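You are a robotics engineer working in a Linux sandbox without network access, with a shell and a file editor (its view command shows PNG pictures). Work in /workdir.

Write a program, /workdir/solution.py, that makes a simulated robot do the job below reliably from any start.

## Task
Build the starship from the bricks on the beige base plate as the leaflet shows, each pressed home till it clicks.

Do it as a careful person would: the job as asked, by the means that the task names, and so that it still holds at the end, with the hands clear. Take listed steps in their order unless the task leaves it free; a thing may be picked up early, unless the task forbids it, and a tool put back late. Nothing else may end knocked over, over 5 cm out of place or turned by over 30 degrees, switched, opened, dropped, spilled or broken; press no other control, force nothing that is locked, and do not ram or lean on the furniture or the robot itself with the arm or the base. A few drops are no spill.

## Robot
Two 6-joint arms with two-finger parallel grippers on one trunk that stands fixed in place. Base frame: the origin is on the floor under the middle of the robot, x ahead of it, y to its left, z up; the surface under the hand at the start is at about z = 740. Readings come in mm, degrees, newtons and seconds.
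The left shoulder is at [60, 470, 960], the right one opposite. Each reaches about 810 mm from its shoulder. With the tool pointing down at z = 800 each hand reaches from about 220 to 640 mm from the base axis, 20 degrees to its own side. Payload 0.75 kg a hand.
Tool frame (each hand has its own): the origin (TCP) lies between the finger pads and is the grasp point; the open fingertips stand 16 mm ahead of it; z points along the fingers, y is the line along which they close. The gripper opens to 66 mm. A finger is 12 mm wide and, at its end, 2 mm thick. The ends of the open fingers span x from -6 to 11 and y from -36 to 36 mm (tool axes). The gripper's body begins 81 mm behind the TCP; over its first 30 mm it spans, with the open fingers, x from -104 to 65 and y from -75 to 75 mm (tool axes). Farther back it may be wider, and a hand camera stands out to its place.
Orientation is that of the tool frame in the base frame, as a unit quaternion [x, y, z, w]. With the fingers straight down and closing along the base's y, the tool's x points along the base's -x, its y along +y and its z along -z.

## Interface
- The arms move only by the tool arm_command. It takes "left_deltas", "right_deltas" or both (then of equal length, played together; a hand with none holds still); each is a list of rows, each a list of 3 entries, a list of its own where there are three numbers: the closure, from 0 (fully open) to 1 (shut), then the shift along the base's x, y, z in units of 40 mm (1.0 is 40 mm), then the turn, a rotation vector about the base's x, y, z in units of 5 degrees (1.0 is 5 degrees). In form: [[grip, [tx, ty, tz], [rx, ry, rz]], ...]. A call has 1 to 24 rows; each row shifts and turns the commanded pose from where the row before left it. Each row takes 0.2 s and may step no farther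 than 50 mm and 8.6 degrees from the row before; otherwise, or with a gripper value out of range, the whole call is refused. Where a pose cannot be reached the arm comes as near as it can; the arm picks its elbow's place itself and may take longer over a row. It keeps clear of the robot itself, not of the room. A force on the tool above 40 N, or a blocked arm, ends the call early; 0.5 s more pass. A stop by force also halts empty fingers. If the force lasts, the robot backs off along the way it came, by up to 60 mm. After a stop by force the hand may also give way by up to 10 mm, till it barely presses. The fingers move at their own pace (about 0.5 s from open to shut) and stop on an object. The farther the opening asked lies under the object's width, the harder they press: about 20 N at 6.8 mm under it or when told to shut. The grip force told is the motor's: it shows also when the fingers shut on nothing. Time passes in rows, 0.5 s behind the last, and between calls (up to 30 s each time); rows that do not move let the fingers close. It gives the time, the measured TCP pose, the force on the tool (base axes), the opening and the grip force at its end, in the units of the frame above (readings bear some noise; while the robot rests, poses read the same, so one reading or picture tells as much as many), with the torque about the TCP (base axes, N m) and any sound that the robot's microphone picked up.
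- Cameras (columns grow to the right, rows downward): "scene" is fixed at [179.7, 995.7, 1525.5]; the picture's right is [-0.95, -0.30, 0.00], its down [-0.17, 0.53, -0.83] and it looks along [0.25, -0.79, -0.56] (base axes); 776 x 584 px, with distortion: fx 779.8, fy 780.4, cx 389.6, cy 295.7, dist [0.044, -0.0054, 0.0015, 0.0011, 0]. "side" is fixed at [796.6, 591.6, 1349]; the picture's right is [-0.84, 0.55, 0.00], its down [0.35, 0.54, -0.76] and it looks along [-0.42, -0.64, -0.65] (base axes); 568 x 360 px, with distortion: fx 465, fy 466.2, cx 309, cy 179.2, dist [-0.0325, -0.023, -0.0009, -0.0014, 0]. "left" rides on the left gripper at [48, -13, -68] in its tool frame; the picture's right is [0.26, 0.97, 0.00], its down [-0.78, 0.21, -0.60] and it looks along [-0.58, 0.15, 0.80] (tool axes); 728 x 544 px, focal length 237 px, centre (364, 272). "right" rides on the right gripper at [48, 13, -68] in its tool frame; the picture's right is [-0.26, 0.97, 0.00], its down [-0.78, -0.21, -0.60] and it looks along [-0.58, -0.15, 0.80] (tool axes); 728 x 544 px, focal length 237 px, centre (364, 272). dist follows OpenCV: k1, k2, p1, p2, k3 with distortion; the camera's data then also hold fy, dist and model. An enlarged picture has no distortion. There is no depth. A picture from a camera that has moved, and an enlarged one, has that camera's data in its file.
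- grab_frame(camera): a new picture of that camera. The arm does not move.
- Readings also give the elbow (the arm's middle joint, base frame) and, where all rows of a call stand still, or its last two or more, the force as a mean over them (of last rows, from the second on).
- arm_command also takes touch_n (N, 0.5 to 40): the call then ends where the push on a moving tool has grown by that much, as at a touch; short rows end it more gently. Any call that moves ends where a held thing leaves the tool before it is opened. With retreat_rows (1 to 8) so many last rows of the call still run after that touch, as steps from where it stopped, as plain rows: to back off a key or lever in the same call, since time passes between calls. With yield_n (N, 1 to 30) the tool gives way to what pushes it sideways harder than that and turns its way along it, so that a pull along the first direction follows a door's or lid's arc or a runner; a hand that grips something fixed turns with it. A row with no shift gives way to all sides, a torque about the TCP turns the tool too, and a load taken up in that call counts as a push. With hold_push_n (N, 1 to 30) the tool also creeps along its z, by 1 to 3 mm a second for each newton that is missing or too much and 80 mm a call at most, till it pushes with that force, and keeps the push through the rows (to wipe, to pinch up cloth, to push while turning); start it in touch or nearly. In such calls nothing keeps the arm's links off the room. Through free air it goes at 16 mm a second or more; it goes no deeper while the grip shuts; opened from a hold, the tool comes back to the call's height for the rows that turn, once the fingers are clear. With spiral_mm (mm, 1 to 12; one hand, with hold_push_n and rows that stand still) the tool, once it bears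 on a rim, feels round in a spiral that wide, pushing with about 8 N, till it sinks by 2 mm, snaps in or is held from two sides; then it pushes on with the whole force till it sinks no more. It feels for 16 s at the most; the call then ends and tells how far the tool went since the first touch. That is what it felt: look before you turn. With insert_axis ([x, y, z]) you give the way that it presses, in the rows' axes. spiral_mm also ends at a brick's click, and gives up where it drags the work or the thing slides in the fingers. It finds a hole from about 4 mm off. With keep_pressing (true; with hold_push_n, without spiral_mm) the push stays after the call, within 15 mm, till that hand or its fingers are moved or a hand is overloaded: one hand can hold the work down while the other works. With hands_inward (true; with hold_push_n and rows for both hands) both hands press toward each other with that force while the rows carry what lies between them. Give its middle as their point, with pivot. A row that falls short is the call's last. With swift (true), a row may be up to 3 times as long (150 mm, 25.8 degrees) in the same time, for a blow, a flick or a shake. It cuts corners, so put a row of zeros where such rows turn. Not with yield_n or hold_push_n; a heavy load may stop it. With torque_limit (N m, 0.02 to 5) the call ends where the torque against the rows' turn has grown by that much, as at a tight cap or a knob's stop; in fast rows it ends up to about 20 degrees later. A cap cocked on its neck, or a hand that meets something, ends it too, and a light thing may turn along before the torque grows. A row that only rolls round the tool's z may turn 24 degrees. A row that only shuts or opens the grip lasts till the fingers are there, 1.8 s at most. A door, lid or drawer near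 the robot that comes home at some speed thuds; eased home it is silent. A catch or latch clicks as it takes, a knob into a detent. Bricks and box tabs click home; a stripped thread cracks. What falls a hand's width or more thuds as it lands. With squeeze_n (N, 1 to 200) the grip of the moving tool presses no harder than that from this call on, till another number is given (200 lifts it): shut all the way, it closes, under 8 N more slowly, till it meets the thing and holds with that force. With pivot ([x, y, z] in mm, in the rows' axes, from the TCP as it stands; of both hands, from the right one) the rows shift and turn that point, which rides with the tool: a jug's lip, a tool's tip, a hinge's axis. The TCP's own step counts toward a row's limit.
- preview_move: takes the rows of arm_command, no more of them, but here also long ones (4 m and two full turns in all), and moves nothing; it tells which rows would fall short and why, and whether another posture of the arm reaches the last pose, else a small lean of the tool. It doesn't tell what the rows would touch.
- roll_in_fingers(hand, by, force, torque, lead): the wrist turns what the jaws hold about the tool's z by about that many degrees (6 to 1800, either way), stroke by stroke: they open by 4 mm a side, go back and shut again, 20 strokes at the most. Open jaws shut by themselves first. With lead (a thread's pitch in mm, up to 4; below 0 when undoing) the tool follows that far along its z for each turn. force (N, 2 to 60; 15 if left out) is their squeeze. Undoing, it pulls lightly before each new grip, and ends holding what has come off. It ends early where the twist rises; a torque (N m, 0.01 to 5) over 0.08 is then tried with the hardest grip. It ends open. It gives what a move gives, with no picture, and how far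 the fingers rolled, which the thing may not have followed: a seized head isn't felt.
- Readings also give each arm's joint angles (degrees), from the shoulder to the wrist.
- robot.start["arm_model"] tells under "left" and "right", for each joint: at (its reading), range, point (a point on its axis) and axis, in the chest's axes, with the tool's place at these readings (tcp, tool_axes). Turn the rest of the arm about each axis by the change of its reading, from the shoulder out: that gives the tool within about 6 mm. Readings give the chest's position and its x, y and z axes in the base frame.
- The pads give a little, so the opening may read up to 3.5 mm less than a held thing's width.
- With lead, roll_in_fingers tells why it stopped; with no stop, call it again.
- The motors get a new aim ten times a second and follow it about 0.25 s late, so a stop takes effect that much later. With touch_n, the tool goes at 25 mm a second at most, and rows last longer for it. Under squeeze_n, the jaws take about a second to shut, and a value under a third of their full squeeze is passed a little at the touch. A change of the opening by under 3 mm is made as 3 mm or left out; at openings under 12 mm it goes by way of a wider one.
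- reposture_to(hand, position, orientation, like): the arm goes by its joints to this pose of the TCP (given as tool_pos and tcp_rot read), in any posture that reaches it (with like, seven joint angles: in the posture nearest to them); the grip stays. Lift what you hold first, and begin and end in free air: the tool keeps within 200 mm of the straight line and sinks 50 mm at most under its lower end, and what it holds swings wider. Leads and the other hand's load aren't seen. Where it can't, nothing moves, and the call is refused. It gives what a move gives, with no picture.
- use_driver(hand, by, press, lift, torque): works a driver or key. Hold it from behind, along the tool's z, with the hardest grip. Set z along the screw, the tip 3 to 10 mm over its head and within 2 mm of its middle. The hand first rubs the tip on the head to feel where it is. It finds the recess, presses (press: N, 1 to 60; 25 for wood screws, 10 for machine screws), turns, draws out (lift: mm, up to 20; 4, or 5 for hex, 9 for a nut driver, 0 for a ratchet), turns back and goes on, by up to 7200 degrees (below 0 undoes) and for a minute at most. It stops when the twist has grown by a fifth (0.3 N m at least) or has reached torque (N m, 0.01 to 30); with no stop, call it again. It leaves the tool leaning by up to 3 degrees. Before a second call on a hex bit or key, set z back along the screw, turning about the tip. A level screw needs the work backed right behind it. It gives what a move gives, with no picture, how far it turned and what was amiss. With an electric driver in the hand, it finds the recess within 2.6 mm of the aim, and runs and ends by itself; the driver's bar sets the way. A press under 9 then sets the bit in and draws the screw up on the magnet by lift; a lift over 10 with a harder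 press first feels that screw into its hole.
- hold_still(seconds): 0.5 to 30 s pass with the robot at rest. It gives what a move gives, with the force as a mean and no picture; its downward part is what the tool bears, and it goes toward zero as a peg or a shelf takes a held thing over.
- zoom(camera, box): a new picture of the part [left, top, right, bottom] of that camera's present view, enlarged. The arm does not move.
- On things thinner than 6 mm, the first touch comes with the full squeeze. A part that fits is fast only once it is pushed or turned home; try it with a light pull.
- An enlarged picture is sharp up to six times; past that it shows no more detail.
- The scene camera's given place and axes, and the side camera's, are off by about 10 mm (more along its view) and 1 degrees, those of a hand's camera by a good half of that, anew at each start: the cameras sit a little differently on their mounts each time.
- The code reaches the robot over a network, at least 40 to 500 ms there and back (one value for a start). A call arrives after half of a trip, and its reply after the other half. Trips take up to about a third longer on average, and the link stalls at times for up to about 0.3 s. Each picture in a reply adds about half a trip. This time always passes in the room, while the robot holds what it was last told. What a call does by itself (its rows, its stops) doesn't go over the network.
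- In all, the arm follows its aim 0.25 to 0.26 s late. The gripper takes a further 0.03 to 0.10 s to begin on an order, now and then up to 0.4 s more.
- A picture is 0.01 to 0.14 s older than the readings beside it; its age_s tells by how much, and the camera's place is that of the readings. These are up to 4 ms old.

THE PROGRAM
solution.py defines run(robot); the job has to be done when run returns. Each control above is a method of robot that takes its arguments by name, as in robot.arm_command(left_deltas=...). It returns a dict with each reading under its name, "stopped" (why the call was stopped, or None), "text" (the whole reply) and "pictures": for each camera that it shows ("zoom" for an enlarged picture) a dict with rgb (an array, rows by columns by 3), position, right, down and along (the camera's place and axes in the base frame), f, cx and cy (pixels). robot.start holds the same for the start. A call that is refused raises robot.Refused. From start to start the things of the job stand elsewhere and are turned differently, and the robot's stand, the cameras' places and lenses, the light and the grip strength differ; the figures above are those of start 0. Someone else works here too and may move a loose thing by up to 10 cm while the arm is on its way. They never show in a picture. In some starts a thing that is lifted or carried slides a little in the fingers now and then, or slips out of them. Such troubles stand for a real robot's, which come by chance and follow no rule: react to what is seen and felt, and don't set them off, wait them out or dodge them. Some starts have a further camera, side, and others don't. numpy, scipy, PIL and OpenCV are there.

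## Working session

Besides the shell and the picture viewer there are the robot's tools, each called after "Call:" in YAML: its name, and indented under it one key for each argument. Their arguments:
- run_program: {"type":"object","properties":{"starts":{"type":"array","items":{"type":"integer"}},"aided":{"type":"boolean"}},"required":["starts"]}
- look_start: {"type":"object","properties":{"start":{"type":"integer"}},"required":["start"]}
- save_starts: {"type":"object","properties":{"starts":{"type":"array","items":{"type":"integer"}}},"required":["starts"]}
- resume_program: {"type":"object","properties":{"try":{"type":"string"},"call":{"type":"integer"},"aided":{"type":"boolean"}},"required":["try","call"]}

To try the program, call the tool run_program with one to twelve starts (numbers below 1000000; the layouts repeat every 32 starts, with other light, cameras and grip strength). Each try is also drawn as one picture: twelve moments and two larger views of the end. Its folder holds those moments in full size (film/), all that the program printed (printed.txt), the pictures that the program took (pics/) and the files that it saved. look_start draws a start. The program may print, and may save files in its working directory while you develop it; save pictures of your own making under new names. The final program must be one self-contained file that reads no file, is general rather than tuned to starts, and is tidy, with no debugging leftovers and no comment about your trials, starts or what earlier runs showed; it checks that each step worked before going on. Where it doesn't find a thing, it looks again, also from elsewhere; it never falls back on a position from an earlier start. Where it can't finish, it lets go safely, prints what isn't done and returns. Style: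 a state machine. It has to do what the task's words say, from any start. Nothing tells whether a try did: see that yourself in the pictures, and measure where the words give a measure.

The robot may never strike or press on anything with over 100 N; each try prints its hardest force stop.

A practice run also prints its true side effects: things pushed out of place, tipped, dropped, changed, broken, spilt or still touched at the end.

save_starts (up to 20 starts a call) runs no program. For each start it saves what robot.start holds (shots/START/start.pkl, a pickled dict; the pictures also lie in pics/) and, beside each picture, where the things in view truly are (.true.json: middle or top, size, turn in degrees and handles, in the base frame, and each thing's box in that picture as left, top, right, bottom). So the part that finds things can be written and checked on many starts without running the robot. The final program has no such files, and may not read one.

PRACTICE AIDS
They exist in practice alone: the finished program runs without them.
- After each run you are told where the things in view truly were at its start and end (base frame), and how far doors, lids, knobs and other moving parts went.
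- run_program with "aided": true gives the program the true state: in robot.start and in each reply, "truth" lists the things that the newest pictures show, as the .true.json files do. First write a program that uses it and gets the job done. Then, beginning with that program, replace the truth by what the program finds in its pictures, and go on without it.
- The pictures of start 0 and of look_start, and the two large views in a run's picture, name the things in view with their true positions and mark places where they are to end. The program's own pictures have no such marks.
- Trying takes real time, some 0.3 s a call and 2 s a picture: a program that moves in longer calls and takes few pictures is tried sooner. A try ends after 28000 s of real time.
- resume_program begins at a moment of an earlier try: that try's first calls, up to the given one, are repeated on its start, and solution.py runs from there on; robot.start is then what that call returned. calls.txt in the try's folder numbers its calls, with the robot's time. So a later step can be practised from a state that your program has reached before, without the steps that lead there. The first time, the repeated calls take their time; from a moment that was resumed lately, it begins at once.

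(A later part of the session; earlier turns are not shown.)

```bash
cd /workdir; cat src/f_chart.py
```

```text
# ---------------------------------------------------------------------------
# The table seen from above
# ---------------------------------------------------------------------------

RIM_WIDTH = 6.0


class Chart:
    """A map of the table, put together from pictures; columns run along x and rows along y."""
    LOW, HIGH, SCALE = np.array([190, -680]), np.array([790, 680]), 1.5

    def __init__(self):
        size = np.int32((self.HIGH - self.LOW) * self.SCALE)[::-1]
        self.rgb = np.zeros((*size, 3), np.float32)
        self.inside, self.edges, self.corners = np.zeros((3, *size), np.float32)

    @classmethod
    def pixel(cls, points):
        return (np.asarray(points)[..., :2] - cls.LOW) * cls.SCALE

    @classmethod
    def place(cls, pixels):
        return np.asarray(pixels) / cls.SCALE + cls.LOW

    def filled(self, points, margin=0.0):
        """The mask of the outline around some points."""
        mask, outline = np.zeros(self.inside.shape, np.uint8), cv2.convexHull(np.int32(self.pixel(points)))
        cv2.polylines(cv2.fillConvexPoly(mask, outline, 1), [outline], True, 1, int(2 * margin * self.SCALE) + 1)
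        return mask > 0

    def add(self, picture, middle):
        """Takes in the colours around a place, how much edge there is, and how much of it turns corners."""
        low, high = (np.clip((middle[:2] + k * np.array([150, 230])) // 2 * 2, self.LOW, self.HIGH) for k in (-1, 1))
        flat = from_above(picture, low, high, BOARD_Z, self.SCALE)
        column, row = np.int32(self.pixel(low))
        part = np.s_[row:row + flat.size[1], column:column + flat.size[0]]
        inside = cv2.distanceTransform(np.pad(flat.free, 1), cv2.DIST_L2, 3)[1:-1, 1:-1]
        gx, gy = flat.slopes()
        xx, xy, yy = (gx * gx).sum(2), (gx * gy).sum(2), (gy * gy).sum(2)
        weight = (inside > 3) * belief(np.sqrt(np.maximum(xx + yy - 6, 0)) / 1.5) / np.maximum(xx + yy, 1e-6)
        xx, xy, yy = (cv2.GaussianBlur(np.float32(v * weight), (0, 0), 5 * self.SCALE) for v in (xx, xy, yy))
        better = inside > self.inside[part]
        self.rgb[part][better], self.edges[part][better] = flat.rgb[better], (xx + yy)[better]
        self.inside[part] = np.maximum(self.inside[part], inside)
        self.corners[part] = np.maximum(self.corners[part], (xx + yy) / 2 - np.hypot((xx - yy) / 2, xy))

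    def board(self):
        """The pose and half sizes of the green board; None if it isn't there."""
        green = np.uint8(is_green(cv2.GaussianBlur(self.rgb, (0, 0), 1.0)))
        outlines = cv2.findContours(cv2.morphologyEx(green, cv2.MORPH_OPEN, disc(9)), cv2.RETR_EXTERNAL,
                                    cv2.CHAIN_APPROX_NONE)[0]
        if not outlines:
            return None
        outline = np.float32(self.place(max(outlines, key=cv2.contourArea)[:, 0]))
        middle, sides, angle = cv2.minAreaRect(outline)

        def misfits(values):
            local = (outline - values[:2]) @ turn(Z * values[2])[:2, :2]
            return (np.abs(local) - values[3:]).max(1)

        values = least_squares(misfits, [*middle, angle, *np.divide(sides, 2) - 1], loss="cauchy").x
        quarters = round(values[2] / 90)
        return (pose(turn(Z * (values[2] - 90 * quarters)), (*values[:2], BOARD_Z)),
                np.roll(values[3:], quarters) + RIM_WIDTH + 0.5)

    def clutter(self, board_corners):
        """The mask of all that is large and neither the board nor bare table."""
        board, seen = self.filled(board_corners, 6), self.inside > 0
        smooth = cv2.GaussianBlur(self.rgb, (0, 0), 2.0)
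        brightness = smooth.sum(2) + 1
        hue = smooth / brightness[..., None]
        around = self.filled(board_corners, 45) & ~board & seen
        bare = ((np.abs(hue - np.median(hue[around], axis=0)).max(2) < 0.045) & (self.edges < 0.15)
                & (brightness > 0.45 * np.median(brightness[around])))
        other = np.uint8(~bare & ~board)[::3, ::3]
        for operation, size in ((cv2.MORPH_CLOSE, 5), (cv2.MORPH_OPEN, 27), (cv2.MORPH_CLOSE, 27), (cv2.MORPH_DILATE, 9)):
            other = cv2.morphologyEx(other, operation, disc(size))
        _, labels, stats, _ = cv2.connectedComponentsWithStats(other)
        large = other & (stats[:, cv2.CC_STAT_AREA] > 2500)[labels]
        return (cv2.resize(large, board.shape[::-1], interpolation=cv2.INTER_NEAREST) > 0) & ~board

    def spots(self, ignored, least):
        """The places where something small seems to lie, the clearest first."""
        response = cv2.GaussianBlur(np.minimum(self.corners, 0.25) * ~ignored, (0, 0), 6.5 * self.SCALE)
        rows, columns = np.nonzero((response == cv2.dilate(response, disc(15 * self.SCALE))) & (response > least))
        order = np.argsort(-response[rows, columns])
        return [np.r_[self.place((columns[k], rows[k])), BOARD_Z + 3] for k in order]


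class Relief:
    """The heights of what stands around a place, to tell where there is room for the hand."""
    RADIUS = 170
    MARGINS, PENALTIES = (0.0, 1.4, 3.4), (30.0, 5.0, 1.5)

    def __init__(self, ground, middle, solids):
        half = int(self.RADIUS * Chart.SCALE)
        column, row = np.int32(Chart.pixel(middle))
        self.corner = np.array([column - half, row - half])
        shift = np.float32([[1, 0, -self.corner[0]], [0, 1, -self.corner[1]]])
        self.heights = cv2.warpAffine(ground, shift, (2 * half, 2 * half), flags=cv2.INTER_NEAREST,
                                      borderMode=cv2.BORDER_REPLICATE)
        for shape, where in solids:
            self.raise_by(shape, where)
        self.widened = [cv2.dilate(self.heights, disc(2 * margin * Chart.SCALE + 1)) for margin in self.MARGINS]

    def raise_by(self, shape, where):
        pixels = Chart.pixel(apply(where, shape.extremes)) - self.corner
        low, high = (np.int32(v).clip(0, len(self.heights)) for v in (pixels.min(0), pixels.max(0) + 2))
        if (high <= low).any():
            return
        grid = Chart.place(np.dstack(np.meshgrid(*map(np.arange, low, high))) + self.corner)
        normals = shape.outer[:, :3] @ where[:3, :3].T
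        beside = grid @ normals[:, :2].T + shape.outer[:, 3] - normals @ where[:3, 3]
        upward = normals[:, 2] > 0.05
        top = (-beside[..., upward] / normals[upward, 2]).min(2)
        within = (beside + top[..., None] * normals[:, 2]).max(2) < 0.2
        part = self.heights[low[1]:high[1], low[0]:high[0]]
        part[within] = np.maximum(part, top)[within]

    def gaps(self, points, heights):
        pixels = np.int32(Chart.pixel(points) - self.corner + 0.5).clip(0, len(heights) - 1)
        return points[..., 2] - heights[pixels[..., 1], pixels[..., 0]]

    def costs(self, tools, openings):
        """For each pose of the tool, how badly the hand fits in; below 20 it touches nothing."""
        local = HAND + np.reshape(openings, (-1, 1, 1)) / 2 * HAND_OPENS[:, None] * Y
        points = local @ tools[:, :3, :3].transpose(0, 2, 1) + tools[:, None, :3, 3]
        needed = np.where(HAND[:, 2] > -30, 0.9, 8.0)
        return sum(penalty * (needed - self.gaps(points, heights)).max(1).clip(0, 1.5)
                   for penalty, heights in zip(self.PENALTIES, self.widened))

    def drop(self, points):
        """How far a body with these points would sink till it rests."""
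        return self.gaps(points, cv2.erode(self.heights, disc(7))).min()


# ---------------------------------------------------------------------------
# The starship, and what is known of the table
# ---------------------------------------------------------------------------


@dataclass(eq=False)
class Part:
    step: int
    colour: str
    shape: Solid
    cell: np.ndarray        # its pose on the plate

    def __str__(self):
        return f"the {self.colour} {self.shape.name} of step {self.step}"


def leaflet_part(step, colour, name, column, row, level, across=False):
    """A part by its first column and row of studs. The nose points toward higher columns."""
    shape = SHAPES[name]
    studs = np.array((2, shape.length) if across else (shape.length, 2))
    middle = (np.array([column, row]) + studs / 2 - PLATE_STUDS / 2) * PITCH
    return Part(step, colour, shape, pose(turn(Z * 90 * across), (*middle, (level - 0.5) * HEIGHT)))


LEAFLET = [leaflet_part(*entry) for entry in (
    (2, "dark grey", "2x4", 2, 6, 1), (2, "dark grey", "2x4", 6, 6, 1),
    (3, "white", "2x3 slope", 10, 6, 1),
    (4, "white", "2x4", 2, 1, 1), (4, "white", "2x4", 2, 11, 1),
    (5, "red", "2x2 slope", 6, 1, 1), (5, "red", "2x2 slope", 6, 11, 1),
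    (6, "grey", "2x6", 4, 1, 2, True), (6, "grey", "2x6", 4, 7, 2, True),
    (7, "white", "2x3", 6, 6, 2), (7, "black", "2x2", 2, 6, 2),
    (8, "white", "2x2 slope", 9, 6, 2),
    (9, "black", "round", 2, 1, 2), (9, "black", "round", 2, 11, 2),
    (10, "red", "2x4", 3, 6, 3),
    (11, "blue", "2x2 slope", 7, 6, 3),
    (12, "red", "2x2 slope", 4, 1, 3), (12, "red", "2x2 slope", 4, 11, 3),
    (13, "white", "2x3 slope", 3, 6, 4),
)]


@dataclass(eq=False)
class Brick:
    """A loose brick."""
    colour: str
    shape: Solid
    pose: np.ndarray
    share: float = 1.0
    moves: int = 0                                  # how often it has been put down
    failed: list = field(default_factory=list)      # tool poses at which a grip on it has failed


def same_kind(a, b):
    return a.shape is b.shape and a.colour == b.colour


def fit_brick(picture, brick, guess, blockers):
    """A known brick's pose near a guess. Dark bricks look a little too small, and so too far away."""
    fit = fit_pose(picture, [(brick.shape, np.eye(4))], guess, [3] * 3 + [4] * 3, [2, 1.2, 0.8, 0.5, 0.4, 0.3], blockers)
    shrink = {"black": 0.006, "dark grey": 0.004}.get(brick.colour, 0.0)
    fit.pose = shifted(fit.pose, shrink * (picture.eye - fit.pose[:3, 3]))
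    return fit


def colour_misfits(picture, shape, where):
    """For each colour of the set, how unlike it the brick at this pose looks (0 to 3)."""
    body, scale = [apply(where, shape.corners)], picture.scale_at(where[:3, 3])
    inner = picture.rgb[picture.covered(body, -1.2 * scale) & (picture.free > 0)].clip(1)
    around = picture.rgb[picture.covered(body, 22 * scale) & ~picture.covered(body, 6 * scale) & (picture.free > 0)]
    if min(len(inner), len(around)) < 20:
        return {part.colour: 0.0 for part in LEAFLET}
    green = is_green(around)
    paper = 1.85 * np.median(around[green, 1]) if green.mean() > 0.4 else np.percentile(around[~green, 1], 60)
    light = np.percentile(inner[:, 1], 60) ** 2 / (210 * max(paper, 1))
    red = np.clip((np.percentile(inner[:, 0] / inner[:, 1], 70) - 1.4) * 4, 0, 3) * (np.median(inner[:, 0]) > 45)
    blue = np.median(inner[:, 2] / inner[:, 0])

    def outside(low, high):
        return red + min(4 * max(low - light, light - high, 0), 1.5)

    return {"red": 3 - red, "white": outside(0.6, 9) + np.clip((blue - 1.12) * 10, 0, 1), "grey": outside(0.15, 1.2),
            "dark grey": outside(0, 0.55), "black": outside(0, 0.5),
            "blue": outside(0.3, 9) + np.clip((1.2 - blue) * 10, 0, 1)}


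class Scene:
    """The board, the plate with what is built on it, and the loose bricks."""

    def __init__(self):
        self.plate, self.built, self.bricks = None, [], []
        self.ground = np.full_like(Chart().inside, BOARD_Z)
        self.board = self.board_corners = self.rim = self.clutter = None

    def take_over(self, chart):
        """Takes the board and the large things around it from a chart. Tells whether the board is there."""
        found = chart.board()
        if found is None:
            return False
        board, half = found
        corners = apply(board, box_corners((*-half, 0), (*half, 0))[::2])
        self.board, self.clutter, self.board_corners = chart.filled(corners), chart.clutter(corners), corners
        self.rim = cv2.morphologyEx(np.uint8(self.board), cv2.MORPH_GRADIENT, disc(3)) > 0
        rows, columns = np.indices(self.board.shape)
        depth = (Chart.place(np.dstack([columns, rows])) - board[:2, 3]) @ board[:2, 0]
        standing = self.clutter & (depth > -half[0])
        rise = 1.45 * cv2.distanceTransform(np.uint8(standing), cv2.DIST_L2, 3) / Chart.SCALE
        rise = np.minimum(rise, np.where(depth > half[0] + 30, 300, 80))
        self.ground = np.float32(np.where(self.board, BOARD_Z, TABLE_Z + rise))
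        return True

    def parts(self, *more):
        """The plate and what is built, as solids with their poses on the plate."""
        return [(PLATE, np.eye(4))] + [(part.shape, part.cell) for part in (*self.built, *more)]

    def solids(self, without=None):
        """All bricks, built or loose, with their poses in the base frame."""
        return ([(part.shape, levelled(self.plate) @ part.cell) for part in self.built]
                + [(brick.shape, brick.pose) for brick in self.bricks if brick is not without])

    def relief(self, middle, without=None):
        return Relief(self.ground, middle, [(PLATE, levelled(self.plate))] + self.solids(without))

    def ceiling(self, points):
        """The height above which a hand passes over everything at these places."""
        tallest = max([apply(where, shape.extremes)[:, 2].max() for shape, where in self.solids()] + [BOARD_Z + 25])
        return np.maximum(sample(self.ground, Chart.pixel(points)), tallest)

    def taken(self):
        """The mask of the chart that the plate and the bricks cover."""
        chart = Chart()
        return np.any([chart.filled(apply(where, shape.corners))
                       for shape, where in [(PLATE, self.plate)] + self.solids()], axis=0)

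    def explains(self, spot):
        """Whether a known brick lies at this spot."""
        return any(brick.shape.contains(apply(inverse(brick.pose), np.r_[spot[:2], brick.pose[2, 3]]), 5.0)
                   for brick in self.bricks)

    def doubts(self, brick):
        """Whether a brick was seen poorly, or there are too many of its kind."""
        needed = sum(same_kind(brick, part) for part in LEAFLET if part not in self.built)
        return brick.share < 0.62 or sum(same_kind(brick, other) for other in self.bricks) > needed

    def on_plate(self, brick):
        return np.abs(apply(inverse(self.plate) @ brick.pose, brick.shape.corners)[:, :2]).max(1).min() < PLATE_HALF - 5

    def neighbours(self, brick):
        return [other for other in self.bricks if other is not brick
                and np.linalg.norm(other.pose[:3, 3] - brick.pose[:3, 3]) < other.shape.high[0] + brick.shape.high[0] + 25]

    def away_from_neighbour(self, part):
        """The direction on the plate away from the built part that a part abuts; zero if there is none."""
        own = apply(part.cell, part.shape.corners)
        for other in self.built:
            corners = apply(other.cell, other.shape.corners)
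            gaps = np.maximum(own.min(0) - corners.max(0), corners.min(0) - own.max(0))
            if gaps[:2].max() < 1 and np.sort(gaps)[1] < -1 and gaps[2] < -1:
                return (gaps > 0) * np.sign(part.cell[:3, 3] - other.cell[:3, 3])
        return np.zeros(3)

    def strays(self, picture):
        """The spots where something lies on the plate that isn't built there."""
        view = picture.overhead(self.plate, 60, 2.0)
        bare = view.covered([apply(self.plate, PLATE.corners)], -4) & (view.free > 0)
        bare &= ~view.covered([apply(self.plate @ where, shape.extremes) for shape, where in self.parts()[1:]], 3)
        smooth = cv2.GaussianBlur(view.rgb, (0, 0), 3.0)
        brightness = smooth.sum(2) + 1
        hue = smooth / brightness[..., None]
        odd = ((np.abs(hue - np.median(hue[bare], axis=0)).max(2) > 0.04) | (brightness < 0.45 * np.median(brightness[bare])))
        middles = cv2.connectedComponentsWithStats(cv2.morphologyEx(np.uint8(odd & bare), cv2.MORPH_OPEN, disc(11)))[3]
        return [view.on_level(middle, self.plate[2, 3] + 6) for middle in middles[1:]]

    def free_spots(self):
        """Places where a brick can be put down, and how much level room (mm) there is around each."""
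        free = np.uint8(~(self.taken() | self.clutter | self.rim))
        room = cv2.distanceTransform(free, cv2.DIST_L2, 3)[::18, ::18] / Chart.SCALE
        rows, columns = np.nonzero(room > 20)
        places = np.c_[Chart.place(18 * np.c_[columns, rows]), self.ground[18 * rows, 18 * columns]]
        return places, room[rows, columns]

    def identify(self, picture, spot, reach, known=None):
        """The brick that the picture shows within reach of a spot, or None. 'known' is the one expected there."""
        matcher = Matcher(picture, spot, reach, self.solids(known))
        if known is not None:
            matcher.refine(known.shape, known.pose, (3.0, 1.8, 1.2, 0.8, 0.5, 0.4))
        shape, fit = matcher.identify(SHAPES.values())
        misfits = colour_misfits(matcher.fine, shape, fit.pose)
        kind = max((part for part in LEAFLET if part.shape in matcher.fits),
                   key=lambda part: matcher.fits[part.shape].score - 8 * misfits[part.colour])
        fit = matcher.fits[kind.shape]
        return Brick(kind.colour, kind.shape, fit.pose, fit.share) if fit.share > 0.55 and fit.score > 6 else None

    def rested(self, brick, eye):
        """The brick's pose, laid flat if it nearly is, and moved along the line of sight till it rests."""
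        rotation, place = brick.pose[:3, :3], brick.pose[:3, 3]
        down = rotation @ nearest_down(brick.shape, -rotation[2])
        if angle_between(down, -Z) < 10:
            rotation = turn_onto(down, -Z) @ rotation
        drop = self.relief(place).drop(apply(pose(rotation, place), brick.shape.outline))
        sight = place - eye
        return pose(rotation, place - sight * drop / sight[2] * (abs(drop) < 0.03 * np.linalg.norm(sight) + 1))

    def fallen(self, brick):
        """The pose in which a brick that is let go just above a level surface comes to rest."""
        rotation, place = brick.pose[:3, :3], brick.pose[:3, 3]
        rotation = turn_onto(rotation @ nearest_down(brick.shape, roll_out(brick.shape, -rotation[2])), -Z) @ rotation
        return pose(rotation, place - Z * self.relief(place).drop(apply(pose(rotation, place), brick.shape.outline)))
```

```bash
cd /workdir; cat src/g_plan.py
```

```text
# ---------------------------------------------------------------------------
# Choosing grips, and places to put a brick down. All choices are rated by costs.
# ---------------------------------------------------------------------------

TILTS = np.arange(-35, 51, 5)
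GRIP_HEIGHT = 3.8           # of the fingertips above the bottom of a brick that is to be pressed on
RELEASE_OPENING = 24.0
SET_DOWN, FLIP, TOUCHING, HOPELESS = 7.0, 14.0, 20.0, 100.0
LEAN = np.array([9.0, 7.0])         # the roll and pitch with which a brick comes down on one corner
CORNERS = np.array([(1, 1), (1, -1), (-1, 1), (-1, -1)])


def pivot_of(shape, corner):
    """The point of a brick's underside about which it leans toward a corner."""
    return np.r_[corner * (shape.high[:2] - 3), -HEIGHT / 2]


def leaning(shape, corner, share=1.0):
    """The pose of a brick that leans toward a corner, in the frame of the upright one."""
    rotation, pivot = turn(share * np.r_[LEAN * corner[::-1] * (-1, 1), 0]), pivot_of(shape, corner)
    return pose(rotation, pivot - rotation @ pivot)


def tips_pose(tilt):
    """The tool at heading 0, with the lowest corner of its tips at z = 0 and the pads' hold over the origin."""
    rotation = tool_rotation(0, tilt)
    tips = np.array([[x, 0, TIP] for x in TIP_X]) @ rotation.T
    return pose(rotation, [0.09 * tilt - tips[:, 0].mean(), 0, -tips[:, 2].min()])


TIPS_POSES = np.array([tips_pose(tilt) for tilt in TILTS])


def tilt_cost(tools):
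    tilt = np.degrees(np.arccos((-tools[..., 2, 2]).clip(-1, 1)))
    return 0.04 * tilt + 0.0013 * tilt ** 2


def yawed(angles):
    return np.array([pose(turn(Z * angle)) for angle in angles])


def closing_axes(shape, down):
    """The axes along which a resting brick can be taken, each with its cost."""
    if shape.form == "round" and abs(down[2]) > 0.9:
        return [(turn(Z * angle) @ Y, 0.0) for angle in range(0, 180, 15)]
    if shape.form == "round":
        return [(unit(np.cross(down, Z)), 0.0), (Z, 2.0)]
    axes = [(Y, 0.0), (Z, 2.0)] + [(X, float(shape.length > 2))] * (shape.form == "box")
    return [(axis, cost) for axis, cost in axes if abs(axis @ down) < 0.1]


@functools.lru_cache(64)
def grips_on(shape, down):
    """Ways to take a resting brick: the tool's pose in the brick's frame once it is held, the same while
    the open fingers come down (they may stand askew, and then turn the brick), the opening and a cost."""
    down, rows = np.array(down), []
    for (axis, cost), sign in itertools.product(closing_axes(shape, down), (1, -1)):
        frame = np.c_[np.cross(down, sign * axis), sign * axis, -down]
        low, high = (shape.extremes @ frame).min(0), (shape.extremes @ frame).max(0)
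        middle = (np.r_[shape.studs.mean(0), 0] if axis is Z else shape.middle) @ frame
        base = pose(frame, frame @ (middle[0], (low[1] + high[1]) / 2, low[2]))
        heights = (2.2, GRIP_HEIGHT) if high[2] - low[2] < 13 else ((high[2] - low[2]) / 2 - 3.5,)
        offsets = [d for d in (0, 2, -2, 4.5, -4.5, 9, -9) if abs(d) < (high[0] - low[0]) / 2 - 3.5]
        twists = (0,) if shape.form == "round" or high[1] - low[1] > 20 else (0, 15, -15, 30, -30, 45, -45)
        for height, offset, twist in itertools.product(heights, offsets, twists):
            held, askew = (base @ pose(turn(Z * angle), (offset, 0, height)) @ TIPS_POSES for angle in (0, twist))
            opening = (high[1] - low[1]) / np.cos(np.radians(twist)) + 10 * np.tan(np.radians(abs(twist))) + 9
            extra = cost + 0.15 * abs(offset) + 0.14 * abs(twist) + 0.004 * twist ** 2 + (height < 3)
            rows.append((held, askew, np.full(len(TILTS), opening), np.full(len(TILTS), extra)))
    return [np.concatenate(column) for column in zip(*rows)]


def flips_left(shape, downs):
    """How many times a brick that rests this way has to be turned over till it stands upright."""
    x, y, z = np.moveaxis(downs, -1, 0)
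    if shape.form == "slope":
        return np.select([z < -0.9, x < -0.9, (x > 0.3) & (np.abs(y) < 0.5)], [0, 1, 1.4], 2)
    return np.select([z < -0.9, z < 0.5], [0, 1 + 0.1 * (shape.length - 2) * np.abs(x)], 2)


def tipping(shape, grips):
    """For grips (rotations) and each of the TILTS at which the brick may be let go: the flips that are left,
    and the cost of that with the fall that the brick takes."""
    tilts = np.arange(TILTS[0] - 10, TILTS[-1] + 11, 5)
    downs = np.einsum("gij,tj->gti", grips, [tool_rotation(0, tilt).T @ -Z for tilt in tilts])
    rested = roll_out(shape, downs)
    flips = flips_left(shape, rested)
    risk = np.lib.stride_tricks.sliding_window_view(flips, 5, axis=1) @ [0.15, 0.25, 0.2, 0.25, 0.15]
    fall = np.degrees(np.arccos(dot(downs, rested).clip(-1, 1)))[:, 2:-2]
    return flips[:, 2:-2], FLIP * np.maximum(risk, flips[:, 2:-2]) + 0.1 * np.maximum(fall - 3, 0)


def with_room(costs, relief, tools, openings, keep):
    """The costs with what the hand's want of room adds; all but the best few are dropped."""
    chosen = np.argsort(costs)[:keep]
    chosen = chosen[costs[chosen] < HOPELESS]
    result = np.full(len(costs), np.inf)
    if len(chosen):
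        result[chosen] = costs[chosen] + relief.costs(tools[chosen], np.broadcast_to(openings, len(costs))[chosen])
    return result


@dataclass
class Plan:
    """How a brick is taken, and for which part (None if it is only in the way)."""
    arm: Arm
    brick: Brick
    part: Part
    held: np.ndarray
    askew: np.ndarray
    opening: float
    cost: float
    cramped: bool


class Planner:
    def __init__(self, scene, arms):
        self.scene, self.arms = scene, arms

    def plate_cost(self, plate):
        """How awkward the parts that are still to come are to reach with the plate at this pose."""
        cells = np.array([plate @ shifted(part.cell, Z * (GRIP_HEIGHT - HEIGHT / 2))
                          for part in LEAFLET if part not in self.scene.built])
        tools = cells[:, None] @ (yawed((0, 180))[:, None] @ TIPS_POSES[TILTS <= 45]).reshape(-1, 4, 4)
        costs = np.min([arm.chain.strain(tools) for arm in self.arms], axis=0) + 3 * tilt_cost(tools)
        return (costs.min(1).clip(max=TOUCHING) ** 2).mean() ** 0.5

    def lay_out(self):
        """The best of the plate's four turns, and a pose close to that where the arms reach all parts well."""
        start, options = levelled(self.scene.plate), []
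        relief = Relief(self.scene.ground, start[:3, 3], self.scene.solids())
        rim = PLATE.points[~PLATE.detail] * (1.05, 1.05, 0)
        shifts = [np.zeros(3)] + [turn(Z * direction) @ X * length for direction in range(0, 360, 45) for length in (12, 24)]
        for shift, yaw in itertools.product(shifts, (0, 8, -8, 15, -15)):
            moved = nudged(start, np.r_[shift, 0, 0, yaw])
            in_the_way = np.abs(relief.gaps(apply(moved, rim), relief.heights) - PLATE_THICKNESS).max() > 2
            effort = 0.04 * np.linalg.norm(shift) + 0.06 * abs(yaw) + (0.7 + 3 * in_the_way) * bool(yaw or shift.any())
            options += [(self.plate_cost(moved @ quarter) + effort, start @ quarter, moved @ quarter)
                        for quarter in yawed((0, 90, 180, 270))]
        return min(options, key=lambda option: option[0])[1:]

    def leanings(self, arm, grips, part, cell):
        """For each corner and grip, the tool's pose with the brick leaning on that corner, and its cost.
        The low corner has to be at the far end from a part that the brick abuts."""
        leans = np.array([shifted(leaning(part.shape, corner), Z) for corner in CORNERS])
        tools = levelled(self.scene.plate) @ cell @ leans[:, None] @ grips
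        blocked = CORNERS @ (self.scene.away_from_neighbour(part) @ cell[:3, :2]) < -0.5
        return tools, np.where(blocked[:, None], np.inf, arm.chain.strain(tools) + 0.5 * tilt_cost(tools))

    def low_corners(self, arm, held, part, cell):
        """The corners on which the held brick can come down, the best first."""
        tools, costs = (column[:, 0] for column in self.leanings(arm, inverse(held)[None], part, cell))
        costs = costs + self.scene.relief(tools[0, :3, 3]).costs(tools, arm.opening + 1.5)
        return [CORNERS[k] for k in np.argsort(costs) if costs[k] <= costs.min() + 4]

    def placing(self, arm, grips, part):
        """For each grip, the cost of pressing the part on with it, and the brick's pose on the plate."""
        shape, plate = part.shape, levelled(self.scene.plate)
        tips = grips[:, :3] @ np.array([[x, 0, TIP, 1] for x in TIP_X]).T
        tilt = np.degrees(np.arctan2(-grips[:, 2, 0], -grips[:, 2, 2]))
        hold = tips.mean(2) + 0.09 * tilt[:, None] * np.cross(Z, grips[:, :3, 1]) - shape.middle
        quality = (np.square(tips[:, 2].min(1) + HEIGHT / 2 - GRIP_HEIGHT) + 0.15 * dot(hold[:, :2], hold[:, :2])
                   + np.square(grips[:, 2, 1] / 0.05) + np.square(grips[:, 0, 1] / 0.05) * (shape.symmetry < 4))
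        cells = part.cell @ yawed(range(0, 360, 360 // shape.symmetry))
        tools = (plate @ cells[:, None] @ grips).reshape(-1, 4, 4)
        leaned = np.concatenate([self.leanings(arm, grips, part, cell)[1].min(0) for cell in cells])
        costs = np.tile(quality, len(cells)) + arm.chain.strain(tools) + 3 * tilt_cost(tools) + 0.4 * leaned
        costs = with_room(costs, self.scene.relief(tools[0, :3, 3]), tools, RELEASE_OPENING, 500).reshape(len(cells), -1)
        return costs.min(0), cells[costs.argmin(0)]

    def picking(self, brick, part, at_hand=None):
        """The best way to take a brick: to press it on at once, or to put it down in a better attitude."""
        shape = brick.shape
        held, askew, openings, extra = grips_on(shape, tuple(nearest_down(shape, -brick.pose[2, :3]).round(6)))
        tools, relief = brick.pose @ askew, self.scene.relief(brick.pose[:3, 3], brick)
        distinct, index = np.unique(held.round(4), axis=0, return_inverse=True)
        rotations, which = np.unique(distinct[:, :3, :3], axis=0, return_inverse=True)
        set_down = SET_DOWN + 4 * brick.moves + (tipping(shape, rotations)[1] + tilt_cost(TIPS_POSES)).min(1)[which.ravel()]
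        for failed in brick.failed:
            extra = extra + 8 * np.exp(4 * (dot(tools[:, :3, :3], failed[:3, :3]).sum(1) - 3))
        if at_hand is not None:
            extra = extra + 2 * np.minimum(3 - dot(tools[:, :3, :3], at_hand.tool[:3, :3]).sum(1), 0.3) ** 0.5
        plans = []
        for arm in self.arms:
            after = set_down
            if part is not None:
                after = np.minimum(set_down + self.least_placing(part), self.placing(arm, distinct, part)[0])
            costs = extra + after[index.ravel()] + arm.chain.strain(tools) + tilt_cost(tools) + (at_hand not in (None, arm))
            with_hand = with_room(costs, relief, tools, openings, 1200)
            k = with_hand.argmin()
            plans.append(Plan(arm, brick, part, held[k], askew[k], openings[k], with_hand[k],
                              with_hand[k] > costs[k] + TOUCHING))
        return min(plans, key=lambda plan: plan.cost)

    def good_grips(self, part):
        """For each arm, the best few grips with which it can press a part on, and their costs."""
        grips = np.unique(grips_on(part.shape, (0, 0, -1))[0].round(4), axis=0)
        for arm in self.arms:
            costs = self.placing(arm, grips, part)[0]
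            order = np.argsort(costs)
            best = order[np.unique(grips[order, :3, :3].round(2), axis=0, return_index=True)[1]]
            best = best[costs[best] < min(costs.min() + 6, HOPELESS)]
            if len(best):
                yield arm, grips[best], costs[best]

    def least_placing(self, part):
        return min([costs.min() for _, _, costs in self.good_grips(part)], default=HOPELESS / 2)

    def outlook(self, part, places, yaws):
        """The cost of taking an upright brick from these places, at these yaws, and pressing it on."""
        result = np.full((len(places), len(yaws)), HOPELESS / 2)
        for arm, grips, costs in self.good_grips(part):
            tools = np.tile(yawed(yaws)[:, None] @ grips, (len(places), 1, 1, 1, 1))
            tools[..., :3, 3] += places[:, None, None] + Z * HEIGHT / 2
            result = np.minimum(result, (costs + arm.chain.strain(tools) + tilt_cost(tools)).min(2))
        return result

    def setting_down(self, arm, brick, held, part):
        """The best way to put down a brick that sits in the hand like this: its cost and the tool's pose."""
        shape, yaws = brick.shape, np.arange(0, 360, 15)
        places, room = self.scene.free_spots()
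        costs = (0.15 * np.maximum(shape.high[0] + 28 - room, 0) + 1000 * (room < shape.high[0] + 8)
                 + 0.004 * np.linalg.norm(places - arm.tool[:3, 3], axis=1) + 1.5 * (places[:, 2] < BOARD_Z)
                 + 0.006 * np.abs(places[:, 1]) + 1000 * (np.linalg.norm(places - arm.chain.shoulder, axis=1) > 720))
        chosen = np.argsort(costs)[:200]
        places, costs = places[chosen], costs[chosen]
        flips, tip_costs = (column[0] for column in tipping(shape, inverse(held)[None, :3, :3]))
        outlook = np.zeros((len(places), len(yaws))) if part is None else self.outlook(part, places, yaws)
        tools, totals = [], []
        for k in np.argsort(tip_costs + tilt_cost(TIPS_POSES))[:4]:
            level = pose(tool_rotation(0, TILTS[k]))
            lowest = min(apply(level @ held, shape.extremes)[:, 2].min(), apply(level, HAND)[:, 2].min() - 1.2)
            tool = np.tile(yawed(yaws) @ shifted(level, -np.r_[(level @ held)[:2, 3], lowest]), (len(places), 1, 1, 1))
            tool[..., :3, 3] += places[:, None]
            rotation = (level @ held)[:3, :3]
            yaw = heading_of((turn_onto(rotation[:, 2], Z) @ rotation)[:, 0])
            later = outlook.min(1, keepdims=True) if flips[k] else np.roll(outlook, -round(yaw / 15), axis=1)
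            tools.append(tool.reshape(-1, 4, 4))
            totals.append((costs[:, None] + later + tip_costs[k] + arm.chain.strain(tool) + tilt_cost(tool)).ravel())
        tools, totals = np.concatenate(tools), np.concatenate(totals)
        best = np.argsort(totals)[:30]
        totals = [totals[k] + self.scene.relief(tools[k, :3, 3]).costs(tools[k, None], arm.opening + 12)[0] for k in best]
        return SET_DOWN + 4 * brick.moves + min(totals), tools[best[np.argmin(totals)]]
```

```bash
cd /workdir; sed -n 1,280p src/h_build.py
```

```text
# ---------------------------------------------------------------------------
# The state machine
# ---------------------------------------------------------------------------

TIME_LIMIT = 6000.0
CELLS = [np.array([x, y, BOARD_Z]) for y, xs in ((-450, (320, 480, 640)), (-150, (640, 480, 320)),
                                                 (150, (320, 480, 640)), (450, (640, 480, 320))) for x in xs]
BOTTOM = -Z * HEIGHT / 2
ENGAGED = 1.0               # how high a brick stands on its studs once they have entered it
DIPPED = 1.4                # how low its pivot is once the corner has dipped between them


def around(point, half_x, half_y):
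    return point + box_corners((-half_x, -half_y, 0), (half_x, half_y, 0))


def backed_off(tool, distance):
    """The tool raised square to the line along which its fingers close."""
    return shifted(tool, distance * unit(Z - tool[:3, 1] * tool[2, 1]))


class Seat:
    """How a brick stands to its place on the plate, in the frame of that place."""

    def __init__(self, place, brick, eye):
        self.pose = inverse(place) @ brick
        self.height = self.offset(BOTTOM)[2]
        angles = turn_of(self.pose[:3, :3])
        self.yaw, self.tilt = angles[2], np.linalg.norm(angles[:2])
        self.sight = apply(self.pose, BOTTOM) - apply(inverse(place), eye)

    def offset(self, point):
        return apply(self.pose, point) - point

    def misfit(self, height):
        """Its sideways offset if it stands that high; a picture tells depth less well than the rest."""
        return np.linalg.norm((self.offset(BOTTOM) - self.sight * (self.height - height) / self.sight[2])[:2])


class Builder:
    """Each state is a method that returns the next state:

    calibrate_cameras > calibrate_arms > survey > identify > choose > inspect > grasp > weigh, then either
    set_down > choose, or approach > land > hook > level > press > release > verify (> tamp > verify) > choose.
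    What is missing or dropped leads to search > survey; the last part, or the last try, leads to finish.
    """

    def __init__(self, robot):
        self.robot = robot
        self.arms = [Arm(robot, side) for side in ("left", "right")]
        self.arm, self.scene = self.arms[0], Scene()
        self.planner = Planner(self.scene, self.arms)
        self.tries = Counter()
        self.cells, self.spots, self.last_place = CELLS, [], None
        self.home = self.plan = self.correction = self.held = self.cell = self.seat = self.touched_at = None
        self.corner, self.clicks = None, 0

    def run(self):
        state = self.calibrate_cameras
        while state is not None:
            try:
                state = state()
            except Dropped:
                state = self.dropped
            if state is not None and self.arm.reply["time"] > TIME_LIMIT:
                state = self.finish

    def again(self, name, limit):
        """Counts a try; tells whether it is within the limit."""
        self.tries[name] += 1
        return self.tries[name] <= limit

    # ---- Moving and looking ----

    def travel(self, target):
        load = [apply(self.held, self.plan.brick.shape.extremes)] if self.arm.loaded else []
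        return any(self.arm.travel(target, self.scene.ceiling, load, clearance) for clearance in (20.0, 60.0))

    def park(self):
        target = pose(tool_rotation(0), (300, 400 * self.arm.sign, 980))
        if self.arm.tool[2, 3] < 900:
            self.travel(target)
        self.arm.swing(target)

    def use(self, arm):
        if arm is not self.arm:
            self.park()
            self.arm = arm

    def nearest_arm(self, point):
        return min(self.arms, key=lambda arm: np.linalg.norm(point - arm.chain.shoulder) - 15 * (arm is self.arm))

    def face(self, point, distance, tilt=12, swing=0.0):
        """Takes the hand camera to where it sees a point from this distance, clear of the fingers."""
        arm, tools = self.arm, []
        for angle in range(tilt, 56, 3):
            rotation = tool_rotation(arm.chain.bearing(point) + swing, angle)
            tools.append(pose(rotation, point - rotation @ (distance * turn(-Y * 12) @ Z + arm.mount[:3, 3])))
        if not arm.loaded:
            arm.set_opening(FULL_OPENING)
        self.travel(tools[(arm.chain.strain(np.array(tools)).clip(max=HOPELESS) + 0.3 * np.arange(len(tools))).argmin()])

    def look(self, points):
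        """A picture around the points, without the brick in the hand."""
        picture = self.arm.look(points)
        if self.arm.loaded:
            picture = picture.without([apply(self.arm.tool @ self.held, self.plan.brick.shape.extremes)], 0.5)
        return picture

    def find_plate(self):
        """Looks for the plate near its last place, then farther off. Returns the picture that shows it, or None."""
        scene = self.scene
        for distance, reach, swing in ((210, 25, 0), (330, 110, 0), (330, 110, -35), (330, 110, 35)):
            self.face(scene.plate[:3, 3], distance, swing=swing)
            picture = self.look(around(scene.plate[:3, 3], 70 + reach, 70 + reach))
            fit = search_plate(picture, scene.parts(), levelled(scene.plate), reach)
            if fit.share > 0.5 and fit.outline > 0.5:
                if np.linalg.norm(difference(fit.pose, scene.plate)[:2]) > 30:
                    self.home = levelled(fit.pose)
                scene.plate = fit.pose
                return picture
        return None

    def track(self, picture, guess):
        """Follows the plate in a picture from close by."""
        parts = self.scene.parts()
        fit = count_studs(picture, parts, track_plate(picture, parts, guess), guess)
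        if fit.share < 0.55 or fit.outline < 0.55:
            fit = max(fit, search_plate(picture, parts, guess, 20), key=lambda f: f.score)
        if fit.share > 0.42:
            self.scene.plate = fit.pose
        return fit.share > 0.42

    def measure_hold(self, picture, guesses):
        """Finds how the brick sits in the fingers."""
        tool, brick = self.arm.tool, self.plan.brick
        steps = [np.zeros(6)] + [sign * step for step in np.diag([2.5, 0, 2.5, 0, 8, 0])[[0, 2, 4]] for sign in (1, -1)]
        fits = []
        for step, guess in itertools.product(steps, guesses):
            fits.append(fit_brick(picture.unmasked(), brick, tool @ nudged(guess, step), self.arm.fingers()))
            if len(guesses) == 1 and fits[0].share > brick.share - 0.06:
                break
        fit = max(fits, key=lambda f: f.score)
        if fit.share > 0.4:
            self.held, brick.share = inverse(tool) @ fit.pose, fit.share
        return fit.share > 0.4

    def watch(self, wide=False):
        """Measures the held brick against its place on the plate, in one picture."""
        arm, shape, guess = self.arm, self.plan.brick.shape, self.scene.plate
        brick_at = arm.tool @ self.held
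        if self.touched_at is not None:
            guess = shifted(guess, (apply(brick_at, BOTTOM) - self.touched_at) * (0.5, 0.5, 0))
        near = pose(turn(Z * heading_of(-arm.tool[:3, 0])), apply(guess @ self.cell, BOTTOM))
        region = apply(guess, PLATE_CORNERS) if wide else apply(near, box_corners((-55, -48, 0), (25, 48, 0)))
        picture = arm.look(np.vstack([region, apply(brick_at, 1.2 * shape.corners)]))
        in_hand = self.measure_hold(picture, [self.held])
        brick_at = arm.tool @ self.held
        tracked = self.track(picture.without([apply(brick_at, shape.extremes)], 0.5), guess)
        self.seat = Seat(self.scene.plate @ self.cell, brick_at, picture.eye)
        self.touched_at = apply(brick_at, BOTTOM) if self.seat.height < 8 else None
        return in_hand and tracked

    def over_cell(self, height, outward, lean=1.0):
        """The tool's pose with the brick leaning on its low corner, which is so far above and outside its place."""
        leaned = leaning(self.plan.brick.shape, self.corner, lean)
        return self.scene.plate @ self.cell @ shifted(leaned, np.r_[outward * self.corner, height]) @ inverse(self.held)

    def let_go(self, opening, rise=40.0):
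        arm = self.arm
        arm.loaded = False
        arm.move_fingers(min(opening, FULL_OPENING))
        arm.glide(backed_off(arm.tool, rise), stride=10, learn=False)

    def note_brick(self, picture, spot, reach, known=None):
        """Puts the brick that a picture shows near a spot on record, in place of the known one. Returns it or None."""
        scene = self.scene
        brick = scene.identify(picture, spot, reach, known)
        if known in scene.bricks:
            scene.bricks.remove(known)
        if brick is None:
            self.last_place = spot
            return None
        if known is not None:
            brick.moves, brick.failed = known.moves, known.failed
        seen, brick.pose = brick.pose, scene.rested(brick, picture.eye)
        self.correction = seen[:3, 3] - brick.pose[:3, 3]
        scene.bricks.append(brick)
        return brick

    def note_released(self):
        """Looks where the brick lies that the hand has just let go."""
        brick = self.plan.brick
        brick.moves += 1
        place = brick.pose[:3, 3]
        found = self.note_brick(self.arm.look(around(place, 50, 50)), place, 20, brick)
        return self.choose if found else self.search

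    # ---- States: getting to know the robot and the table ----

    def calibrate_cameras(self):
        for self.arm in self.arms:
            self.park()
        for self.arm in self.arms:
            for heading in (0, 40, -40):
                self.arm.swing(pose(tool_rotation(heading, 0.4 * abs(heading)), (300, 400 * self.arm.sign, 980)))
                if self.arm.calibrate_camera():
                    break
        return self.calibrate_arms

    def calibrate_arms(self):
        """Both arms look at the plate from several sides; their joint readings are corrected to agree."""
        if not self.again("calibrate", 4):
            return self.finish
        scene, views, misfits = self.scene, [], []
        scene.plate, turned = None, 20 * (self.tries["calibrate"] - 1)
        for arm in sorted(self.arms, key=lambda arm: arm is not self.arm):
            self.use(arm)
            arm.set_opening(FULL_OPENING)
            self.travel(pose(tool_rotation((turned - 30) * arm.sign, 10), (430 - 2 * turned, 100 * arm.sign, 1030)))
            spotted = spot_plate(arm.zoom([0, 0, *arm.lens.size]))
            if spotted is not None and scene.plate is not None:
                spotted = max(spotted @ yawed((0, 90, 180, 270)), key=lambda p: p[:3, 0] @ scene.plate[:3, 0])
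            scene.plate = scene.plate if spotted is None else spotted
            if scene.plate is None:
                return self.calibrate_arms
            for distance, tilt, swing in ((290, 0, 0), (210, 10, -40), (210, 10, 40), (240, 30, 0), (180, -10, 0)):
                reach = 20 if sum(view[0] is arm for view in views) > 1 else 40
                self.face(scene.plate[:3, 3], distance, tilt, swing)
                picture = arm.look(apply(scene.plate, PLATE_CORNERS * (0.9 + reach / 100)))
                fit = search_plate(picture, scene.parts(), scene.plate, reach)
                if fit.share > 0.5:
                    views.append((arm, arm.joints, inverse(picture.camera) @ fit.pose))
                    scene.plate, misfits = calibrate_joints(self.arms, views, scene.plate)
        if min(sum(view[0] is arm for view in views) for arm in self.arms) < 3 or np.median(misfits) > 3.5:
            return self.calibrate_arms
        return self.survey

    def survey(self):
        """Charts the table, or a part of it, and marks the spots where something small lies."""
        scene, chart, searches = self.scene, Chart(), self.tries["search"]
        for cell in sorted(self.cells, key=lambda cell: cell[1] * self.arm.sign < 0):
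            self.use(self.nearest_arm(cell))
            self.face(cell, 330, 0, -(0.5, 0.0, 1.0)[searches % 3] * self.arm.chain.bearing(cell))
            chart.add(self.arm.look(around(cell, 125, 160)), cell)
        if scene.board is None and not scene.take_over(chart):
            return self.search
        ignored = scene.clutter | chart.filled(apply(scene.plate, PLATE.corners), 8)
        self.spots += [spot for spot in chart.spots(ignored, 0.05 if searches < 2 else 0.02)[:45]
                       if searches > 1 or np.linalg.norm(scene.board_corners - spot, axis=1).min() > 12]
        return self.identify

    def identify(self):
        """Looks closely at each spot that no known brick explains."""
        scene, searches = self.scene, self.tries["search"]
        distance, span, swing = (160, 60, 30 * (searches % 3 - 1)) if searches else (240, 150, 0)
        while True:
            self.spots = [spot for spot in self.spots if searches == 4 or not scene.explains(spot)]
            if not self.spots:
                return self.choose if self.home is not None else self.lay_out
            first = min(self.spots, key=lambda spot: np.linalg.norm(spot - self.arm.tool[:3, 3])
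                        + 1000 * (self.nearest_arm(spot) is not self.arm))
            near = [np.linalg.norm(spot - first) < span for spot in self.spots]
            group = list(itertools.compress(self.spots, near))
            self.spots = [spot for spot, taken in zip(self.spots, near) if not taken]
            self.use(self.nearest_arm(first))
            self.face((np.min(group, axis=0) + np.max(group, axis=0)) / 2, distance, swing=swing)
            for spot in group:
                if searches == 4 or not scene.explains(spot):
                    self.note_brick(self.arm.look(around(spot, 45, 45)), spot, 20)

    def lay_out(self):
        """Chooses which way the ship points on the plate, and where the plate is kept while it is built."""
        self.scene.plate, self.home = self.planner.lay_out()
        return self.choose

    def search(self):
        """Looks again for what is missing: first near its last place, then everywhere, at last afresh."""
```

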